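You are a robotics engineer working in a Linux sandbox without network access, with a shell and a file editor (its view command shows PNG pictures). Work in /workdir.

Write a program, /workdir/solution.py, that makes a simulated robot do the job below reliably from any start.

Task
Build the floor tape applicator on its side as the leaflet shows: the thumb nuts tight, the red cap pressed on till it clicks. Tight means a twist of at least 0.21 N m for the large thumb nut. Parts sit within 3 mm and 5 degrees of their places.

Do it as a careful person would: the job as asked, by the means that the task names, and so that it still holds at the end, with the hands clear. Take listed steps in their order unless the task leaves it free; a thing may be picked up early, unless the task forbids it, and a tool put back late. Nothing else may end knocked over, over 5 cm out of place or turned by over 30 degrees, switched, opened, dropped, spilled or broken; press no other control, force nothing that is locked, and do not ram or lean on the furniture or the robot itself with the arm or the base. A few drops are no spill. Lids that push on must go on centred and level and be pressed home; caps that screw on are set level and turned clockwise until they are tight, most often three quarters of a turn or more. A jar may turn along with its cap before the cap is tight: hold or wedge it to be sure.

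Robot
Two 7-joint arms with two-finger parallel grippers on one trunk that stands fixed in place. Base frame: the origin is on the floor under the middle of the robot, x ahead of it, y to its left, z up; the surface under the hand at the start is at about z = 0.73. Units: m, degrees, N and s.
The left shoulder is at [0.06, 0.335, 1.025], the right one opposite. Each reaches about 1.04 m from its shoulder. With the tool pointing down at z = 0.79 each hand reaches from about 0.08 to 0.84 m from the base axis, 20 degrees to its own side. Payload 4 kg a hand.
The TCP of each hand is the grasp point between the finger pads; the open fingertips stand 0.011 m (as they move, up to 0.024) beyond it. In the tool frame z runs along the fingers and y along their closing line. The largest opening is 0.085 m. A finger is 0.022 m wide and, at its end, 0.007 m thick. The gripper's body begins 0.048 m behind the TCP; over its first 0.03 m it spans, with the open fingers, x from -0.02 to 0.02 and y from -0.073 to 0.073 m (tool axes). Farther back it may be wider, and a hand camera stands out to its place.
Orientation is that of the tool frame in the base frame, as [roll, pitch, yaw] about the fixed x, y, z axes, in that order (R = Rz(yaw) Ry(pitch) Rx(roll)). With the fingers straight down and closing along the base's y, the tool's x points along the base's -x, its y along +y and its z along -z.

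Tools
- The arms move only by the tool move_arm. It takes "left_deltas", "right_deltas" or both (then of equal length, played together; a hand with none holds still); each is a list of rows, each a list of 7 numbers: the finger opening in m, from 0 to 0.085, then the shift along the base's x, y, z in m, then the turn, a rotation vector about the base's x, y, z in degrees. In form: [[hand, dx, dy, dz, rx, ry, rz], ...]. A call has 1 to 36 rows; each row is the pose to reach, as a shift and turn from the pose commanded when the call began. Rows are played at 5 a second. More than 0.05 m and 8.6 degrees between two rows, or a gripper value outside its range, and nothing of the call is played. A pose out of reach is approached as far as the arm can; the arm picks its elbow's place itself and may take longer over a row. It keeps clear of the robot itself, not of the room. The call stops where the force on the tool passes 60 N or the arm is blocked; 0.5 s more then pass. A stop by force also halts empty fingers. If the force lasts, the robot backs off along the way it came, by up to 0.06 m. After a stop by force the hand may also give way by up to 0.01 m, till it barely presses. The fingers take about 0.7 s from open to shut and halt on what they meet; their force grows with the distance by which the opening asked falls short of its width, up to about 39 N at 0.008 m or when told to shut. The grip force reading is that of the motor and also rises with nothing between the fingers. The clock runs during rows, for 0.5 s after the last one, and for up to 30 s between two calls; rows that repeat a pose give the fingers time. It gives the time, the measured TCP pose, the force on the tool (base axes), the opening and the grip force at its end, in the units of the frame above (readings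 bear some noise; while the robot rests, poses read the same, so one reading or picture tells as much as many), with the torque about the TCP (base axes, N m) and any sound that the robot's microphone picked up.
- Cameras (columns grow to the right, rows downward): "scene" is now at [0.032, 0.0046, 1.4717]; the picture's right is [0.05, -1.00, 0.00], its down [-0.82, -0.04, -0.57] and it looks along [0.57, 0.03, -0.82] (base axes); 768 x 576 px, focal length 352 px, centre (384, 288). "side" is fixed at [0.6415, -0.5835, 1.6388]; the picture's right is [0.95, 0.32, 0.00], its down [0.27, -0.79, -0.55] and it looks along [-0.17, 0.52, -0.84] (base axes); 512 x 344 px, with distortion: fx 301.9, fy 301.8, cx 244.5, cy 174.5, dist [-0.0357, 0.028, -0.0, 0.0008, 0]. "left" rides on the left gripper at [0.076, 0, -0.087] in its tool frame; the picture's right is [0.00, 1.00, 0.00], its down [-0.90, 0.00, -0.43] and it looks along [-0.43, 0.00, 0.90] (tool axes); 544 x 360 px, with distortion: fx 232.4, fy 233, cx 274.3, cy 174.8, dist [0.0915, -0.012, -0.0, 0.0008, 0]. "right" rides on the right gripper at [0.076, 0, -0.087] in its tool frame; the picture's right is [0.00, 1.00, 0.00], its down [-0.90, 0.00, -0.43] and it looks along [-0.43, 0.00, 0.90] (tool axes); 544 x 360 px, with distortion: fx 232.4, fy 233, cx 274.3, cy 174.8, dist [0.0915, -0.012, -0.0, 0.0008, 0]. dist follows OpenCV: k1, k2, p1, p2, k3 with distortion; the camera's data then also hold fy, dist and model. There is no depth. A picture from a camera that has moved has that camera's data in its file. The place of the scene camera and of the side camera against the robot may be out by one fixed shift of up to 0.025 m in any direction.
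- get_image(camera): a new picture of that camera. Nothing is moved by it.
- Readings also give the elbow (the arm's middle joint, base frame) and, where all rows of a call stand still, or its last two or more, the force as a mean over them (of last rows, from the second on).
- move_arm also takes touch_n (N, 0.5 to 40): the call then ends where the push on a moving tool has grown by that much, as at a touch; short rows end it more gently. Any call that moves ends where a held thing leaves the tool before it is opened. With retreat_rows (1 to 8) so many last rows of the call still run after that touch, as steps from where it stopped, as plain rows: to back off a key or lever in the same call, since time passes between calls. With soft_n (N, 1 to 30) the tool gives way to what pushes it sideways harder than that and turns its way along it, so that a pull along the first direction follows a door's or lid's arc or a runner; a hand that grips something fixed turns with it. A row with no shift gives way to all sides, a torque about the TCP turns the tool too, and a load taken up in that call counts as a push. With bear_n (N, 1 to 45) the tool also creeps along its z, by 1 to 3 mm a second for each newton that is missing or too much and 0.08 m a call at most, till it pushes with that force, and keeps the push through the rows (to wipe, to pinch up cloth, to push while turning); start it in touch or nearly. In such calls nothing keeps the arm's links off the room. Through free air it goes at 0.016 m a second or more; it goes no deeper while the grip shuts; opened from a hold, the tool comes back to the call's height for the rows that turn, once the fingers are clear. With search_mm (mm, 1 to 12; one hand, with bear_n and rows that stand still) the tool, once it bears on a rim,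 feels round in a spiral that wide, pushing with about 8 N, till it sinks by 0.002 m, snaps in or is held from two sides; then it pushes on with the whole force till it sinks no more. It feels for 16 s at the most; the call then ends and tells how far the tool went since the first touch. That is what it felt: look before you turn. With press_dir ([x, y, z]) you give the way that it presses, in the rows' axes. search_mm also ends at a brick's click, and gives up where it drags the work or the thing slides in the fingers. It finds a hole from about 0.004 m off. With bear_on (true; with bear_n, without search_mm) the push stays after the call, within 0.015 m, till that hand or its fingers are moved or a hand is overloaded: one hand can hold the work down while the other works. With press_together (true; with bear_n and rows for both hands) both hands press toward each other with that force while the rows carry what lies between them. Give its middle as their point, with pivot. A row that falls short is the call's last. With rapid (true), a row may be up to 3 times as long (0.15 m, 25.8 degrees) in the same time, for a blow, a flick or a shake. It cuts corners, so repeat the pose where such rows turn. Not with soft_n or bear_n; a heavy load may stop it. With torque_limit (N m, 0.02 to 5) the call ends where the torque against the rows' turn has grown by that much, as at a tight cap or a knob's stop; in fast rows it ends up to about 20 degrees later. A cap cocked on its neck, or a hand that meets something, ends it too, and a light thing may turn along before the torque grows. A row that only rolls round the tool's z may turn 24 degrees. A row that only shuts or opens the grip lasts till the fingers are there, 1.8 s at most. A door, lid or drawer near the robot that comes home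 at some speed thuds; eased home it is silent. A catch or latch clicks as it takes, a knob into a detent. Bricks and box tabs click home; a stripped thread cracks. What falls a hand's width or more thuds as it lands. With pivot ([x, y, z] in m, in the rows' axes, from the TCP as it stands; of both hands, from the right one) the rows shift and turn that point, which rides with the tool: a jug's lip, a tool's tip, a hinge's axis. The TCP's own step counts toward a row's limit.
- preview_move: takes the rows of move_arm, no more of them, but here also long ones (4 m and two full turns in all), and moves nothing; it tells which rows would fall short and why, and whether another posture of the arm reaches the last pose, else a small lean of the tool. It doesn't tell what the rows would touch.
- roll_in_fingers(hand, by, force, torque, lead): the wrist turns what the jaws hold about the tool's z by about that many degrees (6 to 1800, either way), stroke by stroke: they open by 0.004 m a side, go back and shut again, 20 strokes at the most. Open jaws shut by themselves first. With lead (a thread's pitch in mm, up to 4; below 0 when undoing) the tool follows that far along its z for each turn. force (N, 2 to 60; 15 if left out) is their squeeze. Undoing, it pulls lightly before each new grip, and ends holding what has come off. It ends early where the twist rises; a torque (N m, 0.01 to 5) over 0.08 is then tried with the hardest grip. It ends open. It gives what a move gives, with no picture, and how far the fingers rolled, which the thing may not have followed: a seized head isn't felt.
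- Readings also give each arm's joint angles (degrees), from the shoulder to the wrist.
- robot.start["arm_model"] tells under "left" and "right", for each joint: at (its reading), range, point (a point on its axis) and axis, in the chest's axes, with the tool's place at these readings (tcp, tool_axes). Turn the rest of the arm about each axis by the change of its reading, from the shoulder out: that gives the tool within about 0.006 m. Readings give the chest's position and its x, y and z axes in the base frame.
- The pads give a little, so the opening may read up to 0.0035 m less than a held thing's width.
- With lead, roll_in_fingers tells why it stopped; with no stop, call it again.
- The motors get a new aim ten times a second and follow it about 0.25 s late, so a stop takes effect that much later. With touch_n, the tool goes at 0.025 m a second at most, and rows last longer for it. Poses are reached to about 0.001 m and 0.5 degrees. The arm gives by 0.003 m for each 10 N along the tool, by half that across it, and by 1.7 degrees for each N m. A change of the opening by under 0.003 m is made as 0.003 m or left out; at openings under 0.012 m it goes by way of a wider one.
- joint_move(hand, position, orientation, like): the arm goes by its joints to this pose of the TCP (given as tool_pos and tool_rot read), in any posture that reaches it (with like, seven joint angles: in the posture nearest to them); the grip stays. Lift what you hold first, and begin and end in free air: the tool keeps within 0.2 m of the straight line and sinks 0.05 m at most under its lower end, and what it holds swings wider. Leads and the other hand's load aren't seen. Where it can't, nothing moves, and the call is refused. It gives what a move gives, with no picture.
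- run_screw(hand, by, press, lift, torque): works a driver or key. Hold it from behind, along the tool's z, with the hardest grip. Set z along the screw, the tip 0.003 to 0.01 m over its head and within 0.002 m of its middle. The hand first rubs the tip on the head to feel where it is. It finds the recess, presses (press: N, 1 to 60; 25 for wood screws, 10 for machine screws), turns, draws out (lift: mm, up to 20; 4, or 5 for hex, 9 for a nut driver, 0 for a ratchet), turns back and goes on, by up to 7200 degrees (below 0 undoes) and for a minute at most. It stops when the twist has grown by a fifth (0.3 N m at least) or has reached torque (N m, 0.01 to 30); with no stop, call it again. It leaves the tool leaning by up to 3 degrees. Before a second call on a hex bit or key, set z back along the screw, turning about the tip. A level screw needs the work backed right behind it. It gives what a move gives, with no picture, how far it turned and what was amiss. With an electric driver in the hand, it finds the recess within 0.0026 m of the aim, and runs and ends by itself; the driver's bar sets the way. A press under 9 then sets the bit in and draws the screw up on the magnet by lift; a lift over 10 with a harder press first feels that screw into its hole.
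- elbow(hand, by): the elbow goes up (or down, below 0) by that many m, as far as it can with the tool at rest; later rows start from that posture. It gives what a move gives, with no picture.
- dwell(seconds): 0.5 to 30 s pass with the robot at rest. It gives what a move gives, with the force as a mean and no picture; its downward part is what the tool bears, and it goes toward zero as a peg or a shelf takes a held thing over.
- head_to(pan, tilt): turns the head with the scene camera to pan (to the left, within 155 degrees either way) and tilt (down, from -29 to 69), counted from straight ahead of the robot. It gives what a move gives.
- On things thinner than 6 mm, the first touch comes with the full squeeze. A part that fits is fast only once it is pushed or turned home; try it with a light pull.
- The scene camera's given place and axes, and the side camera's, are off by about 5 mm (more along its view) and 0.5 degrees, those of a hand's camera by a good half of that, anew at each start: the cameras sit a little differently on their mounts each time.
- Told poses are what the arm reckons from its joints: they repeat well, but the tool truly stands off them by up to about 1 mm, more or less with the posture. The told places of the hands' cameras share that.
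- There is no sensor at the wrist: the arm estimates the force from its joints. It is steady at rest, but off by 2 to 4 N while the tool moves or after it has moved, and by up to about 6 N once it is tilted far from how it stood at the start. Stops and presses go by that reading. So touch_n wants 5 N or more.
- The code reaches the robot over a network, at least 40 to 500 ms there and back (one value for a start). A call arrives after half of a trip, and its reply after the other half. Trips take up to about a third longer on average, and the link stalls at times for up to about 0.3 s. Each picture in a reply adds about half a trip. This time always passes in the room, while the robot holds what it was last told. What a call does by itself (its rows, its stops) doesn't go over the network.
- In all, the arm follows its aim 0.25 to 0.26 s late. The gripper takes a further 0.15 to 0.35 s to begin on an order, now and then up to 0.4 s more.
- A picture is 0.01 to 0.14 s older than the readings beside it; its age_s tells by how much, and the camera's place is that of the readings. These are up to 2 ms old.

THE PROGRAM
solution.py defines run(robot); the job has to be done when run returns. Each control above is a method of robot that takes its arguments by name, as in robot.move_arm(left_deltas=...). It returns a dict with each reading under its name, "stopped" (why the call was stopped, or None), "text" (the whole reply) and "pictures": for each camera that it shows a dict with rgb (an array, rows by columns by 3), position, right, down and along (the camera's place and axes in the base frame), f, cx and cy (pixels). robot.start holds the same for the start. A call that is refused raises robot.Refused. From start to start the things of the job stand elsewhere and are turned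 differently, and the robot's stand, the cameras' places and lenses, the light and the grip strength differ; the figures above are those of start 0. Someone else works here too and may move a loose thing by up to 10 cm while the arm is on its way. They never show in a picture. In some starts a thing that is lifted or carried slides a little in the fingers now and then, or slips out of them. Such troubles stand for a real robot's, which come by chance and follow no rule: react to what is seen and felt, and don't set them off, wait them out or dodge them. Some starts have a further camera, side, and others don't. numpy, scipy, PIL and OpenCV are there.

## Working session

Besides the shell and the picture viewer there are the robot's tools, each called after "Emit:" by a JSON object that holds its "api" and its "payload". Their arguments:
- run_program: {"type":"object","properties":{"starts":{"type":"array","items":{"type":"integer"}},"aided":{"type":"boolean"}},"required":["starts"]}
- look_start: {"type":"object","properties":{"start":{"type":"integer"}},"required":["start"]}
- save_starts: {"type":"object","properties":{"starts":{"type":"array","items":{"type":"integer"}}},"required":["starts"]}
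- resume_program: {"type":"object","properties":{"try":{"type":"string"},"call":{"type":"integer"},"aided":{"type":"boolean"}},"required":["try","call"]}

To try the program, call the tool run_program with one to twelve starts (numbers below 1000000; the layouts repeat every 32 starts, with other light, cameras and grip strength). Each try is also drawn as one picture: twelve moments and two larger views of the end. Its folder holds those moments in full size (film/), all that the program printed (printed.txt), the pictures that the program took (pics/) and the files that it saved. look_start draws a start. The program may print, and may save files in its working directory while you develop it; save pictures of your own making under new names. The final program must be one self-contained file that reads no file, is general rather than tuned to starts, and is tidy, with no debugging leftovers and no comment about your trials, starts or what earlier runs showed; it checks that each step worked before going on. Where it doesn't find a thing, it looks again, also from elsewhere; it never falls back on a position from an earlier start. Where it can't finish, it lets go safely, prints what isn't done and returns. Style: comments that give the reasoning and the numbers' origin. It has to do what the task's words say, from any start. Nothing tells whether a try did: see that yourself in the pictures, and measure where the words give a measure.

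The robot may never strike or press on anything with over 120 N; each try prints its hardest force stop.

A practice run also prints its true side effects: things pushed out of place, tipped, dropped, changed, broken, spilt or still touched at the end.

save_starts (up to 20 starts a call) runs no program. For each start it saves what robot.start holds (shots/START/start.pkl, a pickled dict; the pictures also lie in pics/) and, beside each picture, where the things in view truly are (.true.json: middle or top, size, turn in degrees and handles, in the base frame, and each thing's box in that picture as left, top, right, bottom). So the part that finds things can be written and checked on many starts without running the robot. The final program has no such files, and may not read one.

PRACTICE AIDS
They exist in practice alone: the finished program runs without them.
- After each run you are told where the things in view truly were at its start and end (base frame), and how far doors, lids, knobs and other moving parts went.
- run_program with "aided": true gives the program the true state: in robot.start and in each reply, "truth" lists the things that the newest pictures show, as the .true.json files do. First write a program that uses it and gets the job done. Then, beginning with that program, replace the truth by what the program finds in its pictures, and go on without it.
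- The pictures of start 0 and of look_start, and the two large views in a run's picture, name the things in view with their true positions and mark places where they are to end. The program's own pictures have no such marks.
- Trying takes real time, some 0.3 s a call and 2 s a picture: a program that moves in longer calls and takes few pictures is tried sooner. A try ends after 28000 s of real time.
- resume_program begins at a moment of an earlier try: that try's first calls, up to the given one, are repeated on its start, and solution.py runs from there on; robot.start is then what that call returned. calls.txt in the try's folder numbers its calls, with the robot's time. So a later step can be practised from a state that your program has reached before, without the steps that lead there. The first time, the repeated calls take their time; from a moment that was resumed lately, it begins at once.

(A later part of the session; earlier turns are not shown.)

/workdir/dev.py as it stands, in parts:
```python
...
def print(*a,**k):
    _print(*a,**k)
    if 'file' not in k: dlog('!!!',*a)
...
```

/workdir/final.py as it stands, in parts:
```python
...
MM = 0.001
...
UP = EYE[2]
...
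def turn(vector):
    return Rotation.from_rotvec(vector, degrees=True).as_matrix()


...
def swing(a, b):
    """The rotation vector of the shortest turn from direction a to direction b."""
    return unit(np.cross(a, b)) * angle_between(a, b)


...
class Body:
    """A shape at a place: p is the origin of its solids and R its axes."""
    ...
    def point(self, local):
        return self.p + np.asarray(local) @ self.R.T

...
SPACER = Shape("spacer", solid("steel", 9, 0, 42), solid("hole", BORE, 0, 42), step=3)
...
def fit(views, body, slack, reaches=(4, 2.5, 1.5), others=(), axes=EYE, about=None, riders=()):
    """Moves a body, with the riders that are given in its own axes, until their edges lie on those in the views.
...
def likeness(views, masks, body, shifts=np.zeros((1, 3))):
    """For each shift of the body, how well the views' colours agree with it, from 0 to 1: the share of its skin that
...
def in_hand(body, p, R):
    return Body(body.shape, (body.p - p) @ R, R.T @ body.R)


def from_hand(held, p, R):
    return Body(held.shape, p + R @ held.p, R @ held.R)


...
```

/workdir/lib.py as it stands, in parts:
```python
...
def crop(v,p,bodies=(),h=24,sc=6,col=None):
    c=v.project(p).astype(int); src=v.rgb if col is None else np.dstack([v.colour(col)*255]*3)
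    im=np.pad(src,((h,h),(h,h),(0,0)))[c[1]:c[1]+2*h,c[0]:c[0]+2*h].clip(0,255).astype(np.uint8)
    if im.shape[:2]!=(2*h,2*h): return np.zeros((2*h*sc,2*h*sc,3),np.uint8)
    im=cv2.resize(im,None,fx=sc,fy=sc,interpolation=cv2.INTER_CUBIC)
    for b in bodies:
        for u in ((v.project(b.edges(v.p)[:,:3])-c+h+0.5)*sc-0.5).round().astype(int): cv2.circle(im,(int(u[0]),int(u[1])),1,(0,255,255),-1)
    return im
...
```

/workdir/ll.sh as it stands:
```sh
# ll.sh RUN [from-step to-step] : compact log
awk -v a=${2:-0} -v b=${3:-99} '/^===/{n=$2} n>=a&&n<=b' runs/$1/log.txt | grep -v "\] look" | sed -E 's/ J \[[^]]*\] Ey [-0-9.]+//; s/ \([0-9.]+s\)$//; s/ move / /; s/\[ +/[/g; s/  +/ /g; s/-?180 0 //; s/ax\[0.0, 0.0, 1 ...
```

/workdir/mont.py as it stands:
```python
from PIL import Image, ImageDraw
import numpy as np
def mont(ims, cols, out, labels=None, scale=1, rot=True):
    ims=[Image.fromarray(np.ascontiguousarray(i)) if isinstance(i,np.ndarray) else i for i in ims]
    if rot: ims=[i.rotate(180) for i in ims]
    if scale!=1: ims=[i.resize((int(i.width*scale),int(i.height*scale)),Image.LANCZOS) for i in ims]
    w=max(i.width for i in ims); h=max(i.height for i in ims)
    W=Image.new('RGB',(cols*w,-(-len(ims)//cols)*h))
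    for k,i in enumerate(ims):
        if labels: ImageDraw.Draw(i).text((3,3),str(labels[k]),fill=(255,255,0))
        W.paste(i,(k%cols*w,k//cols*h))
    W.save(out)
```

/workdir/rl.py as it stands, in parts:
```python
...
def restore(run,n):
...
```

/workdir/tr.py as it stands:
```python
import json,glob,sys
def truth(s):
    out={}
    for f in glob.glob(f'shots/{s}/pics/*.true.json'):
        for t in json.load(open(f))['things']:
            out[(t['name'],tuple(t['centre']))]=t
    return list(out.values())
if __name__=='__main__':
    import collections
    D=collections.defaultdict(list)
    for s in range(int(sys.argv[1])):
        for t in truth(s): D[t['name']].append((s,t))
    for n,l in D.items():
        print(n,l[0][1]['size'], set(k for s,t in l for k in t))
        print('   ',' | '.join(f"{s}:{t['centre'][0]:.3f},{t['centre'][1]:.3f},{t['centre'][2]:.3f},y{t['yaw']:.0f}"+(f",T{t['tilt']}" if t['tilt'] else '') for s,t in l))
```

```bash
cd /workdir && ./ll.sh 025_start0 13 13 | cut -c1-170 | head -120; cat runs/025_start0/printed.txt
```

```text
=== 13 red cap S call 328 t655.5
 # choose red cap [711. -372.4 737.5]  right pitch 0 cost 0.35 direct True 
[329] t660.4 r [710.6 -373.1 901.5] [0] F [-1. 2.2 -0.8] Tz 0.31 g 50.4 0.1 
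 # choose red cap [710.3 -372.3 737.5]  right pitch 0 cost 0.35 direct True 
[331] t663.7 r [710.5 -371.9 780.4] [0] F [0.6 -0.6 0.8] Tz 0.08 g 32.4 0.0 
[333] t665.6 r [710.3 -372.4 773.5] [0] F [-0.4 0.6 0.7] Tz 0.03 g 32.4 0.1 
[334] t667.3 r [710.3 -372.3 757.1] [0] F [0.4 0.3 1.4] Tz 0.07 g 32.4 0.1 {'touch_n': 8} 
[335] t669.1 r [710.3 -372.3 757.7] [0] F [0.4 0. 1.8] Tz 0.07 g 19.7 38.9 
[336] t670.8 r [709.7 -372.7 769.5] [0] F [-0.3 -0.2 -1.6] Tz 0.21 g 19.7 39.2 
 # take held [0. 0. 26.4] ax[0.0, 0.0, -1.0]
[337] t673.1 r [710. -372.4 902.9] [0] F [0.7 -1.3 -0.7] Tz 0.0 g 19.7 38.3 
[338] t675.5 r [646.9 -238.6 902.4] [42] F [0.4 0.5 -0.1] Tz 0.16 g 0.0 30.9 stopped in row 7 (right hand): the held thing left the tool; the comma ['heard: thud']
!!! red cap on S: the right arm was stopped: stopped in row 7 (right hand): the held thing left the tool; the commanded pose is now the measured one
[339] t677.0 r [646.8 -238.5 902.5] [42] F [0.4 0.4 0. ] Tz 0.17 g 10.1 0.0 
[340] t679.3 r [646.7 -238.6 951. ] [80] F [1.5 0. -2.9] Tz 0.24 g 85.2 0.1 
[342] t683.3 r [646.5 -238.3 950.5] [0] F [0.8 -0.1 -1.1] Tz 0.16 g 84.7 0.1 
[344] t687.5 r [647.1 -238.7 950.9] [-80] F [0.5 -0.5 -1.1] Tz 0.2 g 84.7 0.0 
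[345] t689.7 r elbo [647. -238.6 950.6] [-80] F [-1.8 -1. -1.3] Tz 0.19 g 84.7 0.0 {'by': 0.3} 
 # add_found ('red cap', 'red cap [549.4 -208.5 747.5] ax[0.0, -0.0, -1.0]')
 # choose red cap [549.4 -208.5 747.5] ax[0.0, -0.0, -1.0] right pitch -140 cost 2.67 direct False 
[347] t696.0 r [551.6 -220. 901.2] [180 40 -75] F [0.7 0.9 -1.1] Tz 0.25 g 49.9 0.2 
 # choose red cap [550. -207.2 747.5] ax[0.0, -0.0, -1.0] right pitch -140 cost 2.66 direct False 
[349] t701.1 r [552.6 -218.6 792.5] [180 40 -75] F [-1. 0.4 1.8] Tz 0.24 g 31.9 0.0 
[351] t703.1 r [553.8 -220.8 784.6] [-180 40 -75] F [-0.1 0.5 0.8] Tz 0.2 g 31.9 0.0 
[352] t705.0 r [553.5 -220.8 768.1] [180 40 -75] F [0.4 -0.1 -0.6] Tz 0.31 g 31.9 0.1 {'touch_n': 8} 
[353] t706.9 r [553.4 -220.8 768.2] [180 40 -75] F [0.4 0.1 0.1] Tz 0.31 g 18.5 38.6 
[354] t708.6 r [553.5 -220.8 780. ] [180 40 -75] F [0. -1. -0.8] Tz 0.13 g 18.5 39.2 
 # take held [-2.3 0. 15.6] ax[0.643, 0.0, 0.766]
[355] t711.0 r [553.9 -221.3 902.2] [180 40 -75] F [1.2 1.5 -1.8] Tz 0.3 g 18.5 39.3 
[356] t714.4 r [572.1 -178.3 901.6] [-134 4 9] F [-0.5 1.9 -1.9] Tz 0.13 g 18.5 38.7 
[357] t716.4 r [581.3 -156.3 900.9] [-138 -28 40] F [-1.3 -0.6 -2.4] Tz 0.06 g 0.0 30.3 stopped in row 6 (right hand): the held thing left the tool; the comma ['heard: th
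!!! red cap on S: the right arm was stopped: stopped in row 6 (right hand): the held thing left the tool; the commanded pose is now the measured one
[358] t718.2 r [581.2 -156.1 901.2] [-138 -28 40] F [-1.2 -0.1 -1.5] Tz 0.12 g 10.1 0.2 
[359] t721.5 r [579.9 -139.8 950.4] [80] F [-1.3 -0.5 -0.1] Tz 0.2 g 85.2 0.0 
[361] t725.4 r [579.6 -139.6 950.9] [0] F [-0.9 1.3 2.4] Tz 0.01 g 85.2 0.0 
[363] t729.4 r [579.5 -139.3 950.5] [-80] F [-0.3 0.8 -0.7] Tz 0.18 g 85.2 0.0 
 # add_found ('red cap', 'red cap [537.8 -90.2 747.5] ')
 # choose red cap [537.8 -90.2 747.5]  right pitch 0 cost 0.76 direct True 
[365] t734.5 r [537.1 -89.7 899.9] [-60] F [1.5 0. 0.9] Tz 0.19 g 50.4 0.0 
 # choose red cap [537.2 -90.2 747.5]  right pitch 0 cost 0.74 direct True 
[367] t739.5 r [537.1 -90.5 790.1] [-60] F [2.5 -1.4 0.5] Tz 0.28 g 32.4 0.1 
[369] t741.4 r [536.7 -90.3 782.9] [-60] F [0.1 0.7 1.8] Tz 0.33 g 32.4 0.0 
[370] t743.1 r [536.3 -90.3 767.3] [-60] F [1.2 -0.6 1.1] Tz 0.12 g 32.4 0.1 {'touch_n': 8} 
[371] t745.0 r [536.3 -90.3 767.5] [-60] F [1.2 -0.7 1.4] Tz 0.12 g 19.7 38.8 
[372] t746.9 r [536.6 -90.5 779. ] [-60] F [-0.6 0.9 -0.9] Tz 0.09 g 19.7 39.0 
 # take held [0. 0. 26.4] ax[0.0, 0.0, -1.0]
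[373] t749.2 r [536.8 -89.9 902.5] [-60] F [0.2 0.5 -1.6] Tz -0.01 g 19.7 39.3 
[374] t752.5 r [535.1 -42.7 902.4] [30] F [0.9 -0.4 -0.5] Tz 0.17 g 19.7 38.4 
[375] t755.9 r [532.9 3.9 902. ] [120] F [0.3 -1.5 -0.6] Tz 0.05 g 19.7 38.4 
 # measure_held slid[] q1.80 [-1.4 0.2 26.3] ax[0.004, -0.001, -1.0] 
 # track [438.8 99.6 740.3] -89.77 q0.66 
[377] t758.8 r [533. 6.1 878.3] [120] F [0.3 -0.2 1.1] Tz 0.13 g 19.7 38.8 
 # measure_held slid[] q1.80 [-0.7 0.2 26.4] ax[0.003, -0.001, -1.0] 
 # track [438.7 99.6 740.1] -89.76 q0.70 
[379] t761.2 r [533.4 5.1 875.5] [120] F [1.3 -0.1 -1.1] Tz 0.11 g 19.7 39.0 
[380] t764.1 r [534. 5.3 870.5] [120] F [-0.6 -1.2 0.2] Tz 0.22 g 19.7 39.4 {'touch_n': 7} stopped in row 10 (right hand): the force on the tool changed by as mu 
[381] t767.6 r [533.8 5. 862.9] [120] F [-0.1 -0.3 0.7] Tz 0.27 g 19.7 38.9 {'bear_n': 7, 'press_dir': [0, 0, -1], 'search_mm': 3} stopped in row 3 (right hand): it sank 
[382] t769.0 r [533.7 5. 865.5] [120] F [-0.1 0.7 0.1] Tz 0.13 g 19.7 38.8 
[383] t770.9 r [533.8 5.1 862.6] [120] F [-0.2 0.2 5. ] Tz 0.2 g 19.7 38.8 {'touch_n': 6} 
[384] t772.6 r [533.7 5.1 861. ] [120] F [2.5 2.6 1.3] Tz 0.16 g 27.6 0.1 
[385] t774.3 r [533.8 5.3 900.2] [120] F [0.4 -0.1 -0.2] Tz -0.02 g 27.6 0.1 
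 # track [438.9 99.7 740.3] -89.72 q0.66 
 # on_stud 1.76
 # look_at_seat (True, array([1. , 0.2, 0.6]), '')
[387] t777.5 r [534.3 5.4 899.9] [96] F [-1. -0.5 -1.1] Tz 0.15 g 0.0 31.5 
 # track [439. 99.7 740.2] -89.89 q0.68 
[389] t779.5 r [534.7 4.5 886.8] [96] F [0. 1.6 0.2] Tz 0.15 g 0.0 31.5 
[390] t782.2 r [534.6 4.8 876.7] [96] F [0.7 -0.7 0.9] Tz 0.26 g 0.0 28.8 {'touch_n': 6} stopped in row 7 (right hand): the force on the tool changed by as muc 
[391] t785.1 r [535.9 4.8 875.5] [96] F [-6.4 -6.5 27.8] Tz 0.31 g 0.0 28.7 {'bear_n': 28, 'press_dir': [0, 0, -1]} ['heard: snap']
[392] t786.4 r [534.5 4.7 875.4] [96] F [0.2 -1.4 2.9] Tz 0.15 g 0.0 28.4 
[393] t787.8 r [534.5 4.7 875.5] [96] F [1.1 -0.7 0.3] Tz 0.14 g 0.0 28.8 
[394] t789.1 r [534.5 4.9 877.6] [96] F [1.5 1.5 -0.3] Tz 0.11 g 0.0 31.2 
[395] t790.2 r [534.1 5.3 899.9] [96] F [1.4 1.7 0.2] Tz 0.23 g 0.0 31.0 
[396] t792.2 r [534.4 5.4 900.3] [96] F [1. 1.7 0.1] Tz 0.3 g 49.9 0.1 
 # track [439. 99.7 740.3] -89.84 q0.75 
 # on_stud 1.64
 # look_at_seat (True, array([0.7, -0.6, 0.3]), '')
red cap on S: the right arm was stopped: stopped in row 7 (right hand): the held thing left the tool; the commanded pose is now the measured one
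red cap on S: the right arm was stopped: stopped in row 6 (right hand): the held thing left the tool; the commanded pose is now the measured one
thumb nut on A: the thumb nut on A isn't home
thumb nut on A: the thumb nut on A isn't home
The applicator is built.
While withdrawing: move_arm was refused: row 1 steps farther than a row can; nothing moved
```

```bash
cd /workdir && ls runs/025_start0 runs/025_start6; ./ll.sh 025_start0 14 14 | cut -c1-170 | grep -v "# track" | tail -75
```

```text
runs/025_start0:
calls.txt
film
film.png
log.txt
pics
printed.txt
shots.pkl
solution.py
state.pkl

runs/025_start6:
calls.txt
film
film.png
log.txt
pics
printed.txt
shots.pkl
solution.py
state.pkl
[495] t979.0 r [438.3 99.6 863.7] [179] F [1.2 0.6 0.3] Tz 0.3 g 41.3 0.0 {'touch_n': 10} 
[496] t980.9 r [438.3 100. 863.8] [179] F [0.1 2.4 -0.4] Tz 0.23 g 29.5 38.6 
[497] t987.5 r [438.4 100.6 862.8] [-82] F [-1. 1.7 0.8] Tz 0.22 g 29.5 38.7 {'torque_limit': 0.22} 
[498] t989.0 r [439.5 99.4 863. ] [-82] F [0.2 0.6 -1.9] Tz 0.3 g 41.5 0.0 
[499] t994.3 r [438.5 99.6 864.1] [179] F [0.9 -1.4 0.2] Tz 0.0 g 41.5 0.0 
[501] t996.4 r [438.5 99.8 863.8] [178] F [0.5 -0.6 0.3] Tz 0.06 g 41.5 0.0 {'touch_n': 10} 
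[502] t998.1 r [438.5 100.1 863.9] [178] F [0.3 0.2 0.5] Tz 0.21 g 29.3 38.6 
[503] t1004.4 r [438.5 100.3 863. ] [-82] F [-1.8 1.1 -0.6] Tz 0.26 g 28.8 38.7 {'torque_limit': 0.22} 
[504] t1006.2 r [438.9 99.1 862.3] [-81] F [1.5 0.9 0.4] Tz 0.3 g 41.3 0.1 
[505] t1011.5 r [439. 99.8 863.9] [179] F [-2. 1.7 -1. ] Tz 0.2 g 41.3 0.1 
[507] t1013.6 r [439.1 99.5 863.5] [178] F [-0.8 1.5 -0.4] Tz 0.17 g 41.3 0.1 {'touch_n': 10} 
[508] t1015.3 r [439.1 99.9 863.6] [178] F [-0.4 2.8 0.6] Tz 0.21 g 29.5 38.6 
[509] t1021.6 r [438.7 100.8 862.5] [-82] F [0.5 2.6 -0.1] Tz -0.15 g 29.5 38.3 {'torque_limit': 0.22} 
[510] t1023.4 r [439.2 99.2 862.6] [-81] F [-2.2 0.7 1.5] Tz 0.16 g 41.5 0.1 
[511] t1028.8 r [438.9 99. 863.3] [179] F [-0.6 2.2 -0.5] Tz 0.11 g 41.5 0.1 
[513] t1030.8 r [439. 99. 863.4] [178] F [-0.5 1.8 -0.9] Tz 0.15 g 41.5 0.1 {'touch_n': 10} 
[514] t1032.8 r [439.1 99.9 863.6] [179] F [1.7 2.4 -1.3] Tz 0.21 g 30.0 38.5 
[515] t1039.6 r [439. 100.8 862.8] [-82] F [-0.9 4.8 -0.6] Tz 0.15 g 30.0 39.0 {'torque_limit': 0.22} 
[516] t1041.8 r [438.9 100.8 862.8] [-82] F [0. -0.5 -1.2] Tz 0.22 g 40.8 0.0 
[517] t1047.2 r [438.9 99.1 863.3] [179] F [-1.3 0.6 -1.3] Tz 0.16 g 40.8 0.1 
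[519] t1049.2 r [439.9 99.3 863.4] [179] F [-0.8 1.6 -1.4] Tz 0.25 g 40.8 0.1 {'touch_n': 10} 
[520] t1051.0 r [439.5 100.1 863.6] [179] F [-1. 4.1 -0.1] Tz 0.23 g 29.3 38.8 
[521] t1057.7 r [439.5 101.6 862.5] [-82] F [0. 4.9 0.6] Tz 0.3 g 29.3 39.1 {'torque_limit': 0.22} 
[522] t1059.8 r [439.5 101.5 862.6] [-82] F [1.3 0.8 0.4] Tz 0.22 g 41.3 0.0 
[523] t1065.3 r [439.7 97.9 863.7] [179] F [-1.1 1.3 0. ] Tz 0.27 g 41.3 0.2 
[525] t1067.3 r [440.1 100. 862.5] [179] F [-0.5 1.7 -0.2] Tz 0.36 g 41.3 0.1 {'touch_n': 10} 
[526] t1069.2 r [440.1 100.7 863.1] [179] F [-0.3 2.4 -0.6] Tz 0.37 g 29.5 38.8 
[527] t1072.2 r [440. 100.3 862.9] [133] F [0.7 -0.2 0.1] Tz 0.19 g 29.5 39.1 {'torque_limit': 0.22} stopped in row 7 (right hand): the torque grew by the amount asked; t
[528] t1073.7 r [439.9 100.3 862.9] [130] F [-1.3 -0.6 0.2] Tz 0.02 g 29.5 39.1 
[529] t1075.2 r [439.9 100.3 862.9] [127] F [0. -1. -1.2] Tz 0.3 g 29.5 39.3 
[530] t1076.7 r [439.9 100.3 862.9] [124] F [0. 0.2 0.5] Tz 0.1 g 29.5 38.7 
[531] t1078.3 r [439.9 100.3 862.9] [121] F [1.3 -0.4 0. ] Tz 0.13 g 29.5 38.9 
[532] t1079.8 r [439.9 100.3 862.9] [118] F [0.9 1.2 0.2] Tz 0.04 g 29.5 39.1 
[533] t1081.3 r [439.8 100.3 862.8] [115] F [-2.4 1.3 0.1] Tz 0.23 g 29.5 39.1 
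[534] t1082.8 r [439.8 100.3 862.8] [112] F [-0.9 1.4 -1.3] Tz 0.33 g 29.5 38.6 
[535] t1084.3 r [439.8 100.2 862.8] [109] F [1.8 1.2 -1.3] Tz 0.09 g 29.5 38.9 
[536] t1085.9 r [439.8 100.2 862.8] [106] F [0.6 -0.9 -0.8] Tz 0.19 g 29.5 38.8 
[537] t1087.4 r [439.8 100.2 862.8] [103] F [0.7 -0.4 -0.7] Tz 0.24 g 29.5 38.6 
[538] t1088.9 r [439.7 100.2 862.8] [100] F [0.6 -0.4 -1.3] Tz 0.21 g 29.5 38.9 
 # takes_twist (np.float64(0.1), False)
[539] t1093.7 r [440.2 101.5 862. ] [-80] F [-0.9 3. 1. ] Tz 0.22 g 29.5 38.6 {'torque_limit': 0.22} 
[540] t1095.6 r [440.1 100.4 862.1] [-80] F [-0.4 0.9 0. ] Tz 0.07 g 41.5 0.2 
[541] t1101.0 r [440.5 100.6 863.1] [179] F [0.2 -0.2 -0.7] Tz 0.12 g 41.5 0.0 
[543] t1103.1 r [440.4 100.7 863.1] [178] F [0.6 -0.7 -0.5] Tz 0.14 g 41.5 0.1 {'touch_n': 10} 
[544] t1104.9 r [441.4 100.9 863.3] [178] F [-0.7 0.1 -0.5] Tz 0.08 g 30.0 38.8 
[545] t1107.5 r [440.8 100.4 863. ] [138] F [0. 0.9 -0.5] Tz 0.14 g 30.0 38.6 {'torque_limit': 0.22} stopped in row 6 (right hand): the torque grew by the amount asked; t
[546] t1109.0 r [440.7 100.4 863. ] [135] F [1. -1.3 -0.7] Tz 0.24 g 30.0 38.6 
[547] t1110.6 r [440.7 100.3 863. ] [132] F [0.4 -0.8 0.2] Tz 0.28 g 30.0 38.5 
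[548] t1112.1 r [440.6 100.3 863. ] [129] F [0. 1.8 -1.4] Tz 0.25 g 30.0 38.4 
[549] t1113.6 r [440.6 100.3 863. ] [126] F [1.6 -0.3 0.3] Tz 0.24 g 30.0 38.3 
[550] t1115.2 r [440.5 100.2 862.9] [123] F [-0.2 -0.2 -1. ] Tz 0.32 g 30.0 38.9 
[551] t1116.7 r [440.5 100.2 862.9] [120] F [-0.2 1.2 -1.1] Tz 0.16 g 30.0 38.4 
[552] t1118.2 r [440.4 100.2 862.9] [117] F [1.2 -0.1 -0.3] Tz 0.08 g 30.0 39.0 
[553] t1119.8 r [440.4 100.2 862.9] [114] F [-1.7 0.6 -2.4] Tz 0.01 g 30.0 38.5 
[554] t1121.3 r [440.3 100.1 862.9] [111] F [0.2 0.9 -1.9] Tz 0.08 g 30.0 39.2 
[555] t1122.8 r [440.3 100.1 862.9] [108] F [-1.8 1.2 -1.3] Tz 0.33 g 30.0 38.7 
[556] t1124.3 r [440.3 100.1 862.9] [105] F [-3.1 1.5 -0.2] Tz 0.24 g 30.0 38.9 
[557] t1125.9 r [440.3 100.1 862.9] [102] F [-2.4 -0.1 -1.5] Tz 0.2 g 30.0 38.8 
[558] t1127.4 r [440.3 100.2 862.9] [99] F [-2.4 -2.7 -0.8] Tz 0.2 g 30.0 38.7 
[559] t1128.9 r [440.4 100.1 863.2] [96] F [-2.3 -0.1 -1.5] Tz 0.21 g 30.0 38.7 
 # takes_twist (np.float64(0.1), False)
[560] t1133.5 r [441.5 100.7 862.8] [-74] F [1.9 0.1 -0.4] Tz 0.53 g 30.0 38.6 {'torque_limit': 0.22} 
[561] t1135.2 r [441.1 100.7 862.6] [-74] F [-0.9 -1.5 -0.7] Tz 0.2 g 40.8 0.0 
[562] t1140.5 r [441.3 100.7 863.5] [179] F [0.4 0.6 0.1] Tz 0.04 g 40.8 0.0 
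[564] t1142.5 r [442.1 102.1 863.3] [178] F [-0.9 -1.6 0.2] Tz 0.17 g 40.8 0.0 {'touch_n': 10} 
[565] t1144.3 r [442. 102.1 863.2] [179] F [-1. -1.5 0.4] Tz 0.2 g 29.3 39.1 
[566] t1145.7 r [442.1 102. 863.2] [178] F [-0.6 2.8 0.6] Tz 0.11 g 29.5 39.0 {'torque_limit': 0.22} stopped in row 3 (right hand): the torque grew by the amount asked; t
[567] t1147.2 r [441.9 102. 863.2] [176] F [-1.5 1.4 -0.8] Tz 0.98 g 29.5 38.0 
[568] t1148.7 r [441.9 102. 863.1] [173] F [-0.6 -0.5 0.3] Tz 0.74 g 29.5 39.1 
 # takes_twist (np.float64(0.1), True)
[569] t1150.4 r [441.9 102. 863.2] [172] F [-1. -0.4 -0.2] Tz 0.23 g 40.8 0.1 
[570] t1152.2 r [441.6 102.2 900.4] [172] F [-2.1 0.1 -1. ] Tz 0.22 g 40.3 0.1 
[571] t1153.7 r [441.8 102. 900.1] [172] F [-1.9 0.1 -1. ] Tz 0.21 g 50.4 0.1 
 # on_stud 1.29
 # look_at_seat (True, array([-0.3, -0.3, -0.3]), 'err [0.7 -0. -0.5] T0 y-13.0')
```

```bash
cd /workdir && tail -12 runs/025_start0/log.txt | cut -c1-200; echo; ./ll.sh 025_start8 4 4 | cut -c1-170 | head -70
```

```text
   # takes_twist (np.float64(0.02), True) (0.1s)
[901] t1844.5 l move [546.6 106.8 863.1] [180   0  82] F [ 0.1  1.1 -0.4] Tz 0.13 g 41.5 0.0 J [ 85 -61] Ey -0.01   
[902] t1846.3 l move [546.7 106.6 900.7] [180   0  82] F [ 0.9  0.7 -0.6] Tz -0.02 g 41.5 0.0 J [ 87 -62] Ey 0.0   
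[903] t1848.0 l move [546.7 106.6 900.3] [180   0  82] F [ 1.1  0.4 -0.3] Tz -0.02 g 50.4 0.1 J [ 87 -62] Ey 0.0   
[904] look left
   # track [446.3 102.7 740.3] -93.62 q0.60  (0.2s)
   # on_stud 0.93 (0.1s)
   # look_at_seat (True, array([-0.3, -0.2, -0.2]), 'err [-0.4 -0.3  0. ] T0 y-46.0') (0.3s)
!!! The applicator is built.
[905] t1852.2 l move [417.6 250.  952.2] [180   0  -8] F [0.1 3.5 1.3] Tz 0.16 g 85.2 0.1 J [85 37] Ey 0.11   
[906] t1854.7 l elbo [417.6 250.3 952.4] [-180    0   -8] F [0.9 1.2 1.8] Tz -0.07 g 85.2 0.0 J [45 10] Ey 0.24 {'by': 0.3}  
!!! While withdrawing: move_arm was refused: row 1 steps farther than a row can; nothing moved

=== 4 spacer A call 138 t242.4
 # choose spacer [741.5 13.2 762. ]  right pitch -24 cost 0.94 direct True err [0.5 0.2 1. ] T0 y-171.0
[139] t243.9 r [655.6 -132.6 903. ] [30] F [0.5 0.1 0. ] Tz -0.08 g 27.5 0.0 
[140] t246.0 r [736.2 11.3 902.3] [-180 -24 15] F [0.4 -0.7 -0.8] Tz 0.18 g 48.3 0.1 
 # choose spacer [741.7 12.7 762. ]  right pitch -24 cost 0.91 direct True err [0.7 -0.3 1. ] T0 y-171.0
[142] t249.1 r [736.5 11.1 822.1] [-180 -24 15] F [-0.1 -0.2 -0.8] Tz 0.24 g 30.4 0.1 
[144] t250.1 r [736.7 11.2 815.8] [-180 -24 15] F [0.4 1.4 -0.1] Tz 0.08 g 30.4 0.0 
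[145] t252.2 r [736. 10.7 783.7] [-180 -24 15] F [0.5 1.8 1. ] Tz 0.16 g 30.4 0.1 {'touch_n': 8} 
[146] t253.6 r [736. 10.8 783.5] [-180 -24 15] F [0.5 2. 1.2] Tz 0.17 g 17.6 22.4 
[147] t255.7 r [735.6 10.7 794.8] [-180 -24 15] F [0.4 1.2 -1.9] Tz -0.11 g 17.6 22.3 
 # take held [-12.1 -0.4 41.4] ax[0.408, -0.003, -0.913]
[148] t257.7 r [735.1 10.9 918.8] [-180 -24 15] F [1.5 1.7 -1.4] Tz -0.11 g 17.6 22.2 
[149] t260.2 r [531.9 3. 918.6] [180 -24 -30] F [1.3 2. -2. ] Tz 0.0 g 17.6 22.6 
[150] t262.5 r elbo [532.2 3.3 918.1] [180 -24 -30] F [0.7 1.4 -1.4] Tz 0.0 g 17.6 22.6 {'by': 0.3} 
 # measure_held slid[-0. 1. 0.] q0.65 [12.4 -0.2 42.1] ax[-0.384, -0.004, -0.923] err [6.8 -3. 3.1] T0 y142.0
 # track [538. 1.1 741. ] -90.21 q0.91 
[152] t266.1 r [538.4 -3.8 920. ] [-180 23 -75] F [0.8 0.9 -0.4] Tz 0.03 g 17.6 22.8 
 # measure_held slid[0. 1. -1.] q0.39 [11.5 -0.5 42.5] ax[-0.355, -0.002, -0.935] err [3.1 -5.5 -4. ] T47 y94.0
 # track [537.4 -0.2 741. ] -90.14 q0.97 
[154] t267.8 r [538.4 -4.3 902.8] [-180 21 -75] F [1.3 0.3 -1.1] Tz 0.15 g 17.6 22.7 
 # measure_held slid[0. 1. 0.] q0.29 [11.7 -0.5 42.5] ax[-0.353, -0.002, -0.936] err [2.5 -6.4 -3.1] T45 y94.0
 # track [537.4 -0.2 740.9] -90.09 q0.96 
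[156] t269.2 r [537.8 -4.2 900. ] [180 21 -75] F [-0.5 1.4 0.3] Tz 0.0 g 17.6 22.4 
[157] t271.9 r [537.8 -4.3 889.3] [180 21 -75] F [-0.2 0.5 1. ] Tz 0.06 g 17.6 23.0 {'touch_n': 7} 
[158] t275.5 r [537.5 -3.6 815.8] [-180 21 -75] F [0.1 2.4 -0.1] Tz 0.12 g 16.3 22.8 {'touch_n': 10} 
[159] t277.1 r [537.8 -3.8 813.6] [-180 21 -75] F [-1.1 4.3 1.4] Tz 0.11 g 16.3 23.5 {'touch_n': 6} 
[160] t278.9 r [537.7 -3.9 813.5] [180 21 -75] F [-1.2 0.3 -0.2] Tz -0.06 g 25.9 0.0 
[161] t280.4 r [537.9 -5.1 901.4] [-180 21 -75] F [0.2 0.7 -0.8] Tz -0.09 g 25.9 0.1 
 # track [534.3 -3.5 740.9] -88.16 q0.90 
 # on_stud 0.28
[163] t283.5 r [536.2 -4.3 916.8] [-171 3 -4] F [0.1 1.5 -0.2] Tz 0.05 g 84.8 0.0 
[164] t286.2 r [534.9 -3.9 930.5] [60] F [0.6 0.8 -0.1] Tz 0.03 g 84.8 0.0 
 # track [534.6 -3.4 740.8] -88.20 q0.86 
 # on_stud 0.19
[166] t288.9 r [534.8 -3. 930.7] [-4] F [1.1 1.1 0.7] Tz -0.03 g 84.8 0.0 
[167] t291.1 r [535.3 -3.2 930.7] [-60] F [0.2 0.4 -1.4] Tz 0.07 g 84.8 0.1 
 # track [534.6 -3.3 740.8] -88.27 q0.89 
 # on_stud 0.12
 # look_at_seat None
!!! spacer on A: the spacer isn't on its stud
[169] t294.3 r [411.3 -201.4 967.1] [19] F [2.2 2.5 -1.1] Tz -0.08 g 84.8 0.1 
[170] t297.1 r [300.3 -380.2 1000.2] [90] F [0.1 1.4 -1.5] Tz -0.02 g 84.8 0.0 
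[171] t300.3 l [537.6 -0.6 950.7] [-80] F [0.4 -0.8 0.8] Tz 0.07 g 85.1 0.0 
[173] t303.4 l [537.8 -0.3 951. ] [0] F [-1.1 -0.5 0.2] Tz 0.0 g 85.1 0.1 
[175] t306.4 l [537.9 -0. 951.4] [80] F [0.4 -1.4 1.6] Tz -0.06 g 85.1 0.0 
 # add_found ('spacer', np.False_)
[177] t308.8 l [580.4 -63.5 960.8] [90] F [-0.6 -0.3 -0.1] Tz -0.12 g 85.1 0.2 
[179] t311.0 l [676.8 108.3 950.4] [90] F [1.2 -1.8 0.7] Tz -0.04 g 85.1 0.0 
[181] t312.9 l [686.3 264.7 950.8] [90] F [-0.6 -1.3 -1.5] Tz -0.12 g 85.1 0.1 
[183] t316.3 l [635.7 264.9 950.5] [0] F [0.4 0.2 -0.5] Tz 0.0 g 85.1 0.0 
[185] t319.6 l [575.9 264.8 950.6] [-90] F [1.4 -1.5 -0.3] Tz 0.08 g 85.1 0.1 
[187] t321.6 l [576. 103.7 950.9] [-90] F [0.1 0.6 0.7] Tz -0.04 g 85.1 0.1 
 # add_found ('spacer', 'spacer [887.7 88.6 738.9] ax[0.3, 0.95, 0.06]')
!!! spacer on A: there is no room to grip the spacer
[189] t327.9 l [578.6 20.4 955.3] [0] F [0.3 0.7 1. ] Tz 0.03 g 85.1 0.1 
[190] t330.8 l [579.9 -63.3 960.9] [90] F [0.4 -1.5 0.8] Tz 0.03 g 85.1 0.1 
[192] t332.9 l [676.9 107.6 951.2] [90] F [-1.1 -1.5 -0.6] Tz -0.15 g 85.1 0.1 
[194] t334.8 l [686.6 264.4 951.2] [90] F [0.3 -2.5 0.4] Tz -0.06 g 85.1 0.0 
[196] t338.4 l [635.9 264. 950.8] [0] F [0.5 -0.1 1.7] Tz -0.06 g 85.1 0.0 
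[198] t341.6 l [575.8 264.3 951.2] [-90] F [0.4 -1.4 0.3] Tz 0.04 g 85.1 0.0 
[200] t343.5 l [576.1 103.9 950.8] [-90] F [-0.1 0.9 0. ] Tz 0.03 g 85.1 0.1 
 # add_found ('spacer', 'spacer [520.3 -8.6 762. ] ')
!!! spacer on A: there is no room to grip the spacer
[202] t355.3 l [578.8 20.7 955.6] [0] F [0. 0.6 1.4] Tz 0.0 g 85.1 0.1 
[203] t358.3 l [580.4 -63.7 960.5] [90] F [-0.1 -1.1 0.3] Tz -0.07 g 85.1 0.1 
[205] t360.4 l [677. 108.1 950.5] [90] F [0.5 -1.8 -1.8] Tz -0.05 g 85.1 0.0 
[207] t362.4 l [685.9 265. 951.2] [90] F [0.3 -1.7 0.1] Tz -0.09 g 85.1 0.1 
[209] t365.7 l [636.2 264. 951.4] [0] F [1.6 -0.7 1.2] Tz 0.03 g 85.1 0.0 
[211] t369.0 l [575.4 264.5 950.9] [-90] F [0.3 -0.2 0.9] Tz 0.09 g 85.1 0.0 
[213] t370.8 l [576.2 103.9 951.1] [-90] F [-1.3 -1.2 0.5] Tz 0.0 g 85.1 0.1 
```

```bash
cd /workdir && cat t27.py; cat rl.py; cat t29.py; python3 t27.py 420 025_start8:144,151,153,155
```

```text
from rl import *
import sys
# held/seat crops: run, shot numbers
def notes(d,k): return [x[k] for x in d.get('notes',[]) if k in x]
SH={s.name:s for s in (BASE,*RESTS,*STUD_SHAPES.values())}
ims=[];lab=[]
for spec in sys.argv[2:]:
    run,ns=spec.split(':'); D={d['n']:d for d in shots(run)}
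    for n in map(int,ns.split(',')):
        d=D[n]; v=mkview(d); H=[Body(SH[t[0]],t[1],t[2]) for t in notes(d,'held')]
        if not H: H=[Body(SH[t[0]],t[1],t[2]) for o in notes(d,'others') for t in o]
        h=int(sys.argv[1]); ims.append(crop(v,H[0].middle if H else d['hand'][0]+0.02*d['hand'][1][:,2],H[:1],h,max(1,160//h))); lab.append(n)
mont(ims,4,'v/a.png',lab)
from lib import *
def restore(run,n):
    S=pickle.load(open(f'runs/{run}/state.pkl','rb')); st=[s for s in S.values() if s['n']==n][0]
    SH={s.name:s for s in (BASE,*RESTS)}; un=lambda t: Body(SH[t[0]],t[1],t[2])
    b=Bench(un(st['base'])); b.mat_z=st['mat_z']; b.mounted=[un(t) for t in st['mounted']]; b.loose=[un(t) for t in st['loose']]
    b.mat,b.table=st['geo'][:2]; b.bare=[s['geo'][2] for s in S.values() if s['geo'][2] is not None][0]
    b.leaflet=[Body(Shape("leaflet", solid(None, 1, 0, LEAFLET_HEIGHT, (0, -h*1e3), (0, h*1e3)), step=10),p,R) for h,p,R in st['leaf']]
    cams={}
    for h,c in zip(('left','right'),st['cams']): cams[h]=Camera(); cams[h].mount,cams[h].mat=c[:2]
    D={d['n']:d for d in shots(run)}
    return b,(lambda k:(mkview(D[k],cams[D[k]['cam']]))),D
def tb(d,name): return [tbody(t) for t in d['truth'] if name in t['name']]
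from rl import *
import sys
# crops round a point: H run:n@x,y,z ...
ims=[];lab=[]
h=int(sys.argv[1])
for spec in sys.argv[2:]:
    run,r=spec.split(':'); D={d['n']:d for d in shots(run)}
    for item in r.split('/'):
        n,*at=item.split('@'); d=D[int(n)]; v=mkview(d)
        p=np.array(eval(at[0]))*MM if at else d['hand'][0]+0.02*d['hand'][1][:,2]
        ims.append(crop(v,p,[],h,max(1,160//h))); lab.append(n)
mont(ims,4,'v/a.png',lab)Traceback (most recent call last):
  File "/workdir/t27.py", line 10, in <module>
    d=D[n]; v=mkview(d); H=[Body(SH[t[0]],t[1],t[2]) for t in notes(d,'held')]
      ~^^^
KeyError: 144
```

```bash
cd /workdir && export OMP_NUM_THREADS=1; python3 t27.py 60 025_start8:143,151,153,155; cat lib.py
```

```text
import pickle,time,glob,os
exec(''.join(open(f).read() for f in sorted(glob.glob('/workdir/src/[a-g]_*.py'))))
np.set_printoptions(precision=2,suppress=True,linewidth=200)
from mont import mont
def shots(run): return pickle.load(open(f'/workdir/runs/{run}/shots.pkl','rb'))
def mkview(d,cam=None):
    if cam is None: cam=Camera(); cam.mount=d.get('mount',np.zeros(6))
    v=View(d['pic'],cam,d.get('hand')); v.n=d['n']; return v
def draw(v,bodies,scale=1,box=None):
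    im=cv2.resize(v.rgb.clip(0,255).astype(np.uint8),None,fx=scale,fy=scale,interpolation=cv2.INTER_CUBIC)
    for b in bodies:
        for u in (v.project(b.edges(v.p)[:,:3])+0.5)*scale-0.5:
            if 0<=u[0]<im.shape[1]-1 and 0<=u[1]<im.shape[0]-1: im[int(u[1]+.5),int(u[0]+.5)]=(0,255,255)
    if box is not None:
        c=(v.project(box[0])*scale).astype(int); h=box[1]; im=np.pad(im,((h,h),(h,h),(0,0))); c=np.clip(c,0,[im.shape[1]-2*h,im.shape[0]-2*h]); im=im[c[1]:c[1]+2*h,c[0]:c[0]+2*h]
    return im
import json
from tr import truth as _truth
NAMES={'applicator wheel':WHEEL,'axle spacer':SPACER,'pressure roller':PRESSURE,'guide roller':GUIDE,'spool disc':DISC,'blue court tape roll':TAPE,'spool hub':HUB,'applicator handle':HANDLE,'side frame':FRAME,'steel washer':WASHER,'large thumb nut':NUT,'spool cap':CAP}
def tbody(t):
    sh=NAMES.get(t['name'])
    if sh is None: return None
    R=spin(t['yaw'])
    if t.get('tilt'): R=turn([0,t['tilt'],0])@R
    return Body(sh,np.array(t['centre'])-R@sh.middle,R)
def tthings(s):
    T=[]
    for d in shots(RUNS[s])[::-1]:
        for t in d['truth'] or []:
            if not any(o['name']==t['name'] and length(np.array(o['centre'])-t['centre'])<0.02 for o in T): T.append(t)
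    for t in _truth(s):
        if not any(o['name']==t['name'] and length(np.array(o['centre'])-t['centre'])<0.02 for o in T): T.append(t)
    return T
def tbodies(s):
    out=[b for b in map(tbody,tthings(s)) if b]
    sf=[b for b in out if b.shape is FRAME][0]
    return out+[Body(BASE,at_height(sf.middle-[0.0075,0.2452,0],0.74),spin(-90))]
RUNS={s:f'011_start{s}' for s in (1,2,4,5,6,7,10,14,11)}; RUNS.update({8:'012_start8',9:'012_start9'})
def survey_views(s):
    S=shots(RUNS[s]); out={}
    for h in('left','right'):
        L=[d for d in S if d['cam']==h]
        if len(L)<6: continue
        c=Camera(); c.mount=L[-1]['mount']; out[h]=[mkview(d,c) for d in L]
    return out
def crop(v,p,bodies=(),h=24,sc=6,col=None):
    c=v.project(p).astype(int); src=v.rgb if col is None else np.dstack([v.colour(col)*255]*3)
    im=np.pad(src,((h,h),(h,h),(0,0)))[c[1]:c[1]+2*h,c[0]:c[0]+2*h].clip(0,255).astype(np.uint8)
    if im.shape[:2]!=(2*h,2*h): return np.zeros((2*h*sc,2*h*sc,3),np.uint8)
    im=cv2.resize(im,None,fx=sc,fy=sc,interpolation=cv2.INTER_CUBIC)
    for b in bodies:
        for u in ((v.project(b.edges(v.p)[:,:3])-c+h+0.5)*sc-0.5).round().astype(int): cv2.circle(im,(int(u[0]),int(u[1])),1,(0,255,255),-1)
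    return im
def setup(s):
    V=survey_views(s); B=tbodies(s)
    be=Bench(calibrate(V['left'][0].camera,V['left'][:5],B[-1])[0])
    for h in V: be.learn_mat_colour(V[h][:5])
    views=sum(V.values(),[]); be.map_table(views); return be,views,B
```

View /workdir/v/a.png

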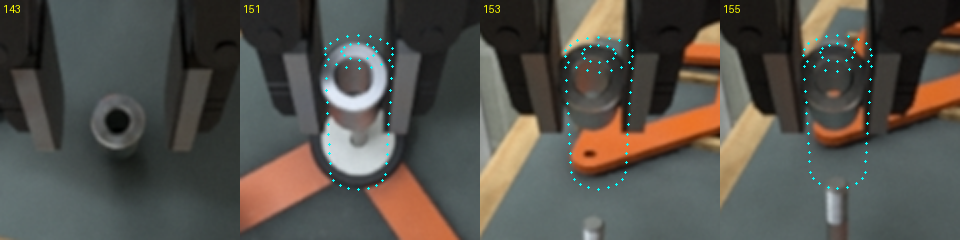

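```bash
cd /workdir && export OMP_NUM_THREADS=1; cat > t35.py <<'E'
from rl import *
b,V,D=restore('025_start8',4)
v=V(151); p,R,g=D[151]['hand']
held=Body(SPACER,np.array([-12.1,-0.4,41.4])*MM,turn(swing(UP,np.array([0.408,-0.003,-0.913]))))
body=from_hand(held,p,R)
for sl in ((1.5,.5,.3,.7,1,0),(3,.5,3,.7,5,0)):
    f,e=fit([v],body,sl,axes=R,about=body.point([0,0,0.031])); print(e,likeness([v],[v.free],f),in_hand(f,p,R).p*1e3)
mont([crop(v,body.middle,[body],40,4),crop(v,body.middle,[f],40,4),crop(v,body.middle,[],40,4,'steel'),crop(v,body.middle,[],40,4,'hole')],4,'v/a.png',[1,2,3,4])
E
python3 t35.py; for r in 023_start{0,1,2,3,4,5} 025_start{0,4,6,8,9,14}; do echo -n "$r: "; grep -E "^===|measure_held" runs/$r/log.txt | awk '/^===/{printf "|%s ",$2;next}{for(i=1;i<=NF;i++) if($i~/^q[-0-9]/) printf "%s ",substr($i,2)}' | cut -c1-420; echo; done
```

```text
0.5384615384615384 [0.] [-12.35   0.24  41.44]
0.6538461538461539 [0.] [-13.01   0.28  42.62]
023_start0: |0 1.59 1.42 |1 1.38 1.44 |2 1.26 1.33 |3 1.70 1.68 |4 1.09 1.37 |5 1.64 1.69 |6 1.27 1.32 |7 1.57 1.67 |8 1.37 1.60 |9 1.57 1.58 |10 1.18 1.44 |11 1.52 1.70 1.43 1.59 0.85 1.13 1.31 0.95 

023_start1: |0 1.62 1.40 |1 0.92 0.97 |2 1.27 1.03 |3 1.58 1.62 |4 1.16 1.25 |5 1.70 1.59 |6 0.95 0.88 |7 1.63 1.59 |8 1.63 1.54 |9 1.44 1.50 |10 1.06 1.07 |11 1.31 1.81 |12 1.43 1.63 |13 0.93 1.05 1.04 0.88 

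023_start2: |0 1.62 1.52 |1 1.66 1.32 |2 1.20 1.24 |3 1.47 1.69 |4 1.19 1.10 |5 1.63 1.70 |6 1.06 1.35 |7 1.45 1.56 |8 1.48 1.62 |9 1.42 1.46 |10 1.26 1.50 |11 1.57 1.70 1.38 |12 1.40 1.35 |13 0.89 0.93 0.82 1.45 1.48 1.57 

023_start3: |0 1.46 1.53 |1 1.04 1.17 |2 1.56 1.60 |3 1.57 1.60 |4 1.33 1.18 1.11 |5 1.69 1.70 |6 1.77 1.82 |7 1.68 1.53 |8 1.58 1.62 |9 1.66 1.75 |10 1.04 1.40 |11 1.73 1.59 1.68 |12 1.20 1.35 |13 0.90 0.89 

023_start4: |0 1.76 1.65 |1 1.57 1.51 |2 1.42 1.41 |3 1.68 1.74 |4 1.39 1.34 |5 1.61 1.78 |6 1.23 1.01 |7 1.62 1.56 |8 1.61 1.63 1.28 |9 1.55 1.48 |10 1.24 1.57 |11 1.54 1.59 1.40 |12 1.27 1.55 |13 0.47 0.55 

023_start5: |0 1.41 1.41 |1 0.99 1.03 |2 1.35 1.30 |3 1.50 1.59 |4 1.58 1.55 |5 1.45 1.62 |6 1.84 1.73 |7 1.30 1.44 |8 1.48 1.52 |9 1.66 1.81 |10 1.10 1.35 1.07 1.00 |11 0.85 0.95 0.83 |12 1.40 1.46 |13 0.96 0.81 1.32 1.44 1.15 1.36 

025_start0: |0 1.68 1.52 |1 1.43 1.40 |2 1.36 1.48 |3 1.66 1.66 |4 1.40 1.37 |5 1.74 1.88 |6 1.27 1.49 |7 1.62 1.69 |8 1.61 1.60 |9 1.37 1.51 |10 1.21 1.46 0.96 |11 1.52 1.48 1.09 |12 1.40 1.71 1.55 |13 1.80 1.80 |14 1.23 1.21 |15 1.25 1.22 |16 1.17 1.15 

025_start4: |0 1.76 1.59 |1 1.66 1.30 |2 1.32 1.36 |3 1.61 1.59 |4 1.30 1.34 |5 1.59 1.75 |6 1.34 1.27 |7 1.49 1.58 |8 1.57 1.59 |9 1.58 1.47 |10 1.15 1.22 1.03 |11 1.56 1.76 1.33 |12 1.62 1.65 1.14 |13 1.85 1.73 |14 1.10 1.08 |15 1.24 1.29 |16 1.17 1.18 

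025_start6: |0 1.35 1.46 |1 1.25 1.24 |2 1.35 1.35 |3 1.69 1.71 |4 

025_start8: |0 1.64 1.60 |1 0.90 1.10 |2 1.71 1.69 |3 1.56 1.72 |4 0.65 0.39 0.29 

025_start9: |0 1.60 1.37 |1 1.50 1.54 |2 1.12 1.38 |3 1.56 1.66 |4 1.16 1.17 |5 1.70 1.71 |6 1.37 1.38 |7 1.49 1.66 |8 1.51 1.55 |9 1.57 1.53 |10 1.48 1.75 1.35 |11 1.28 1.29 0.87 |12 1.50 1.79 1.41 |13 1.56 1.41 1.41 1.59 1.54 1.62 1.87 1.52 1.65 1.50 1.62 1.50 1.44 1.68 1.46 1.50 1.58 1.64 1.63 1.71 1.91 1.64 1.60 1.46 1.42 1.36 1.48 1.73 1.48 1.53 1.41 1.51 1.39 1.21 1.43 1.32 

025_start14: |0 1.53 1.43 |1 1.34 1.24 |2 1.47 1.52 1.21 1.36 1.51 1.38 1.39 0.99 1.23 1.21 1.11 1.24 1.37 1.43 1.47 1.31 1.25 1.03 1.29 1.27 1.38 1.33 1.45 
```

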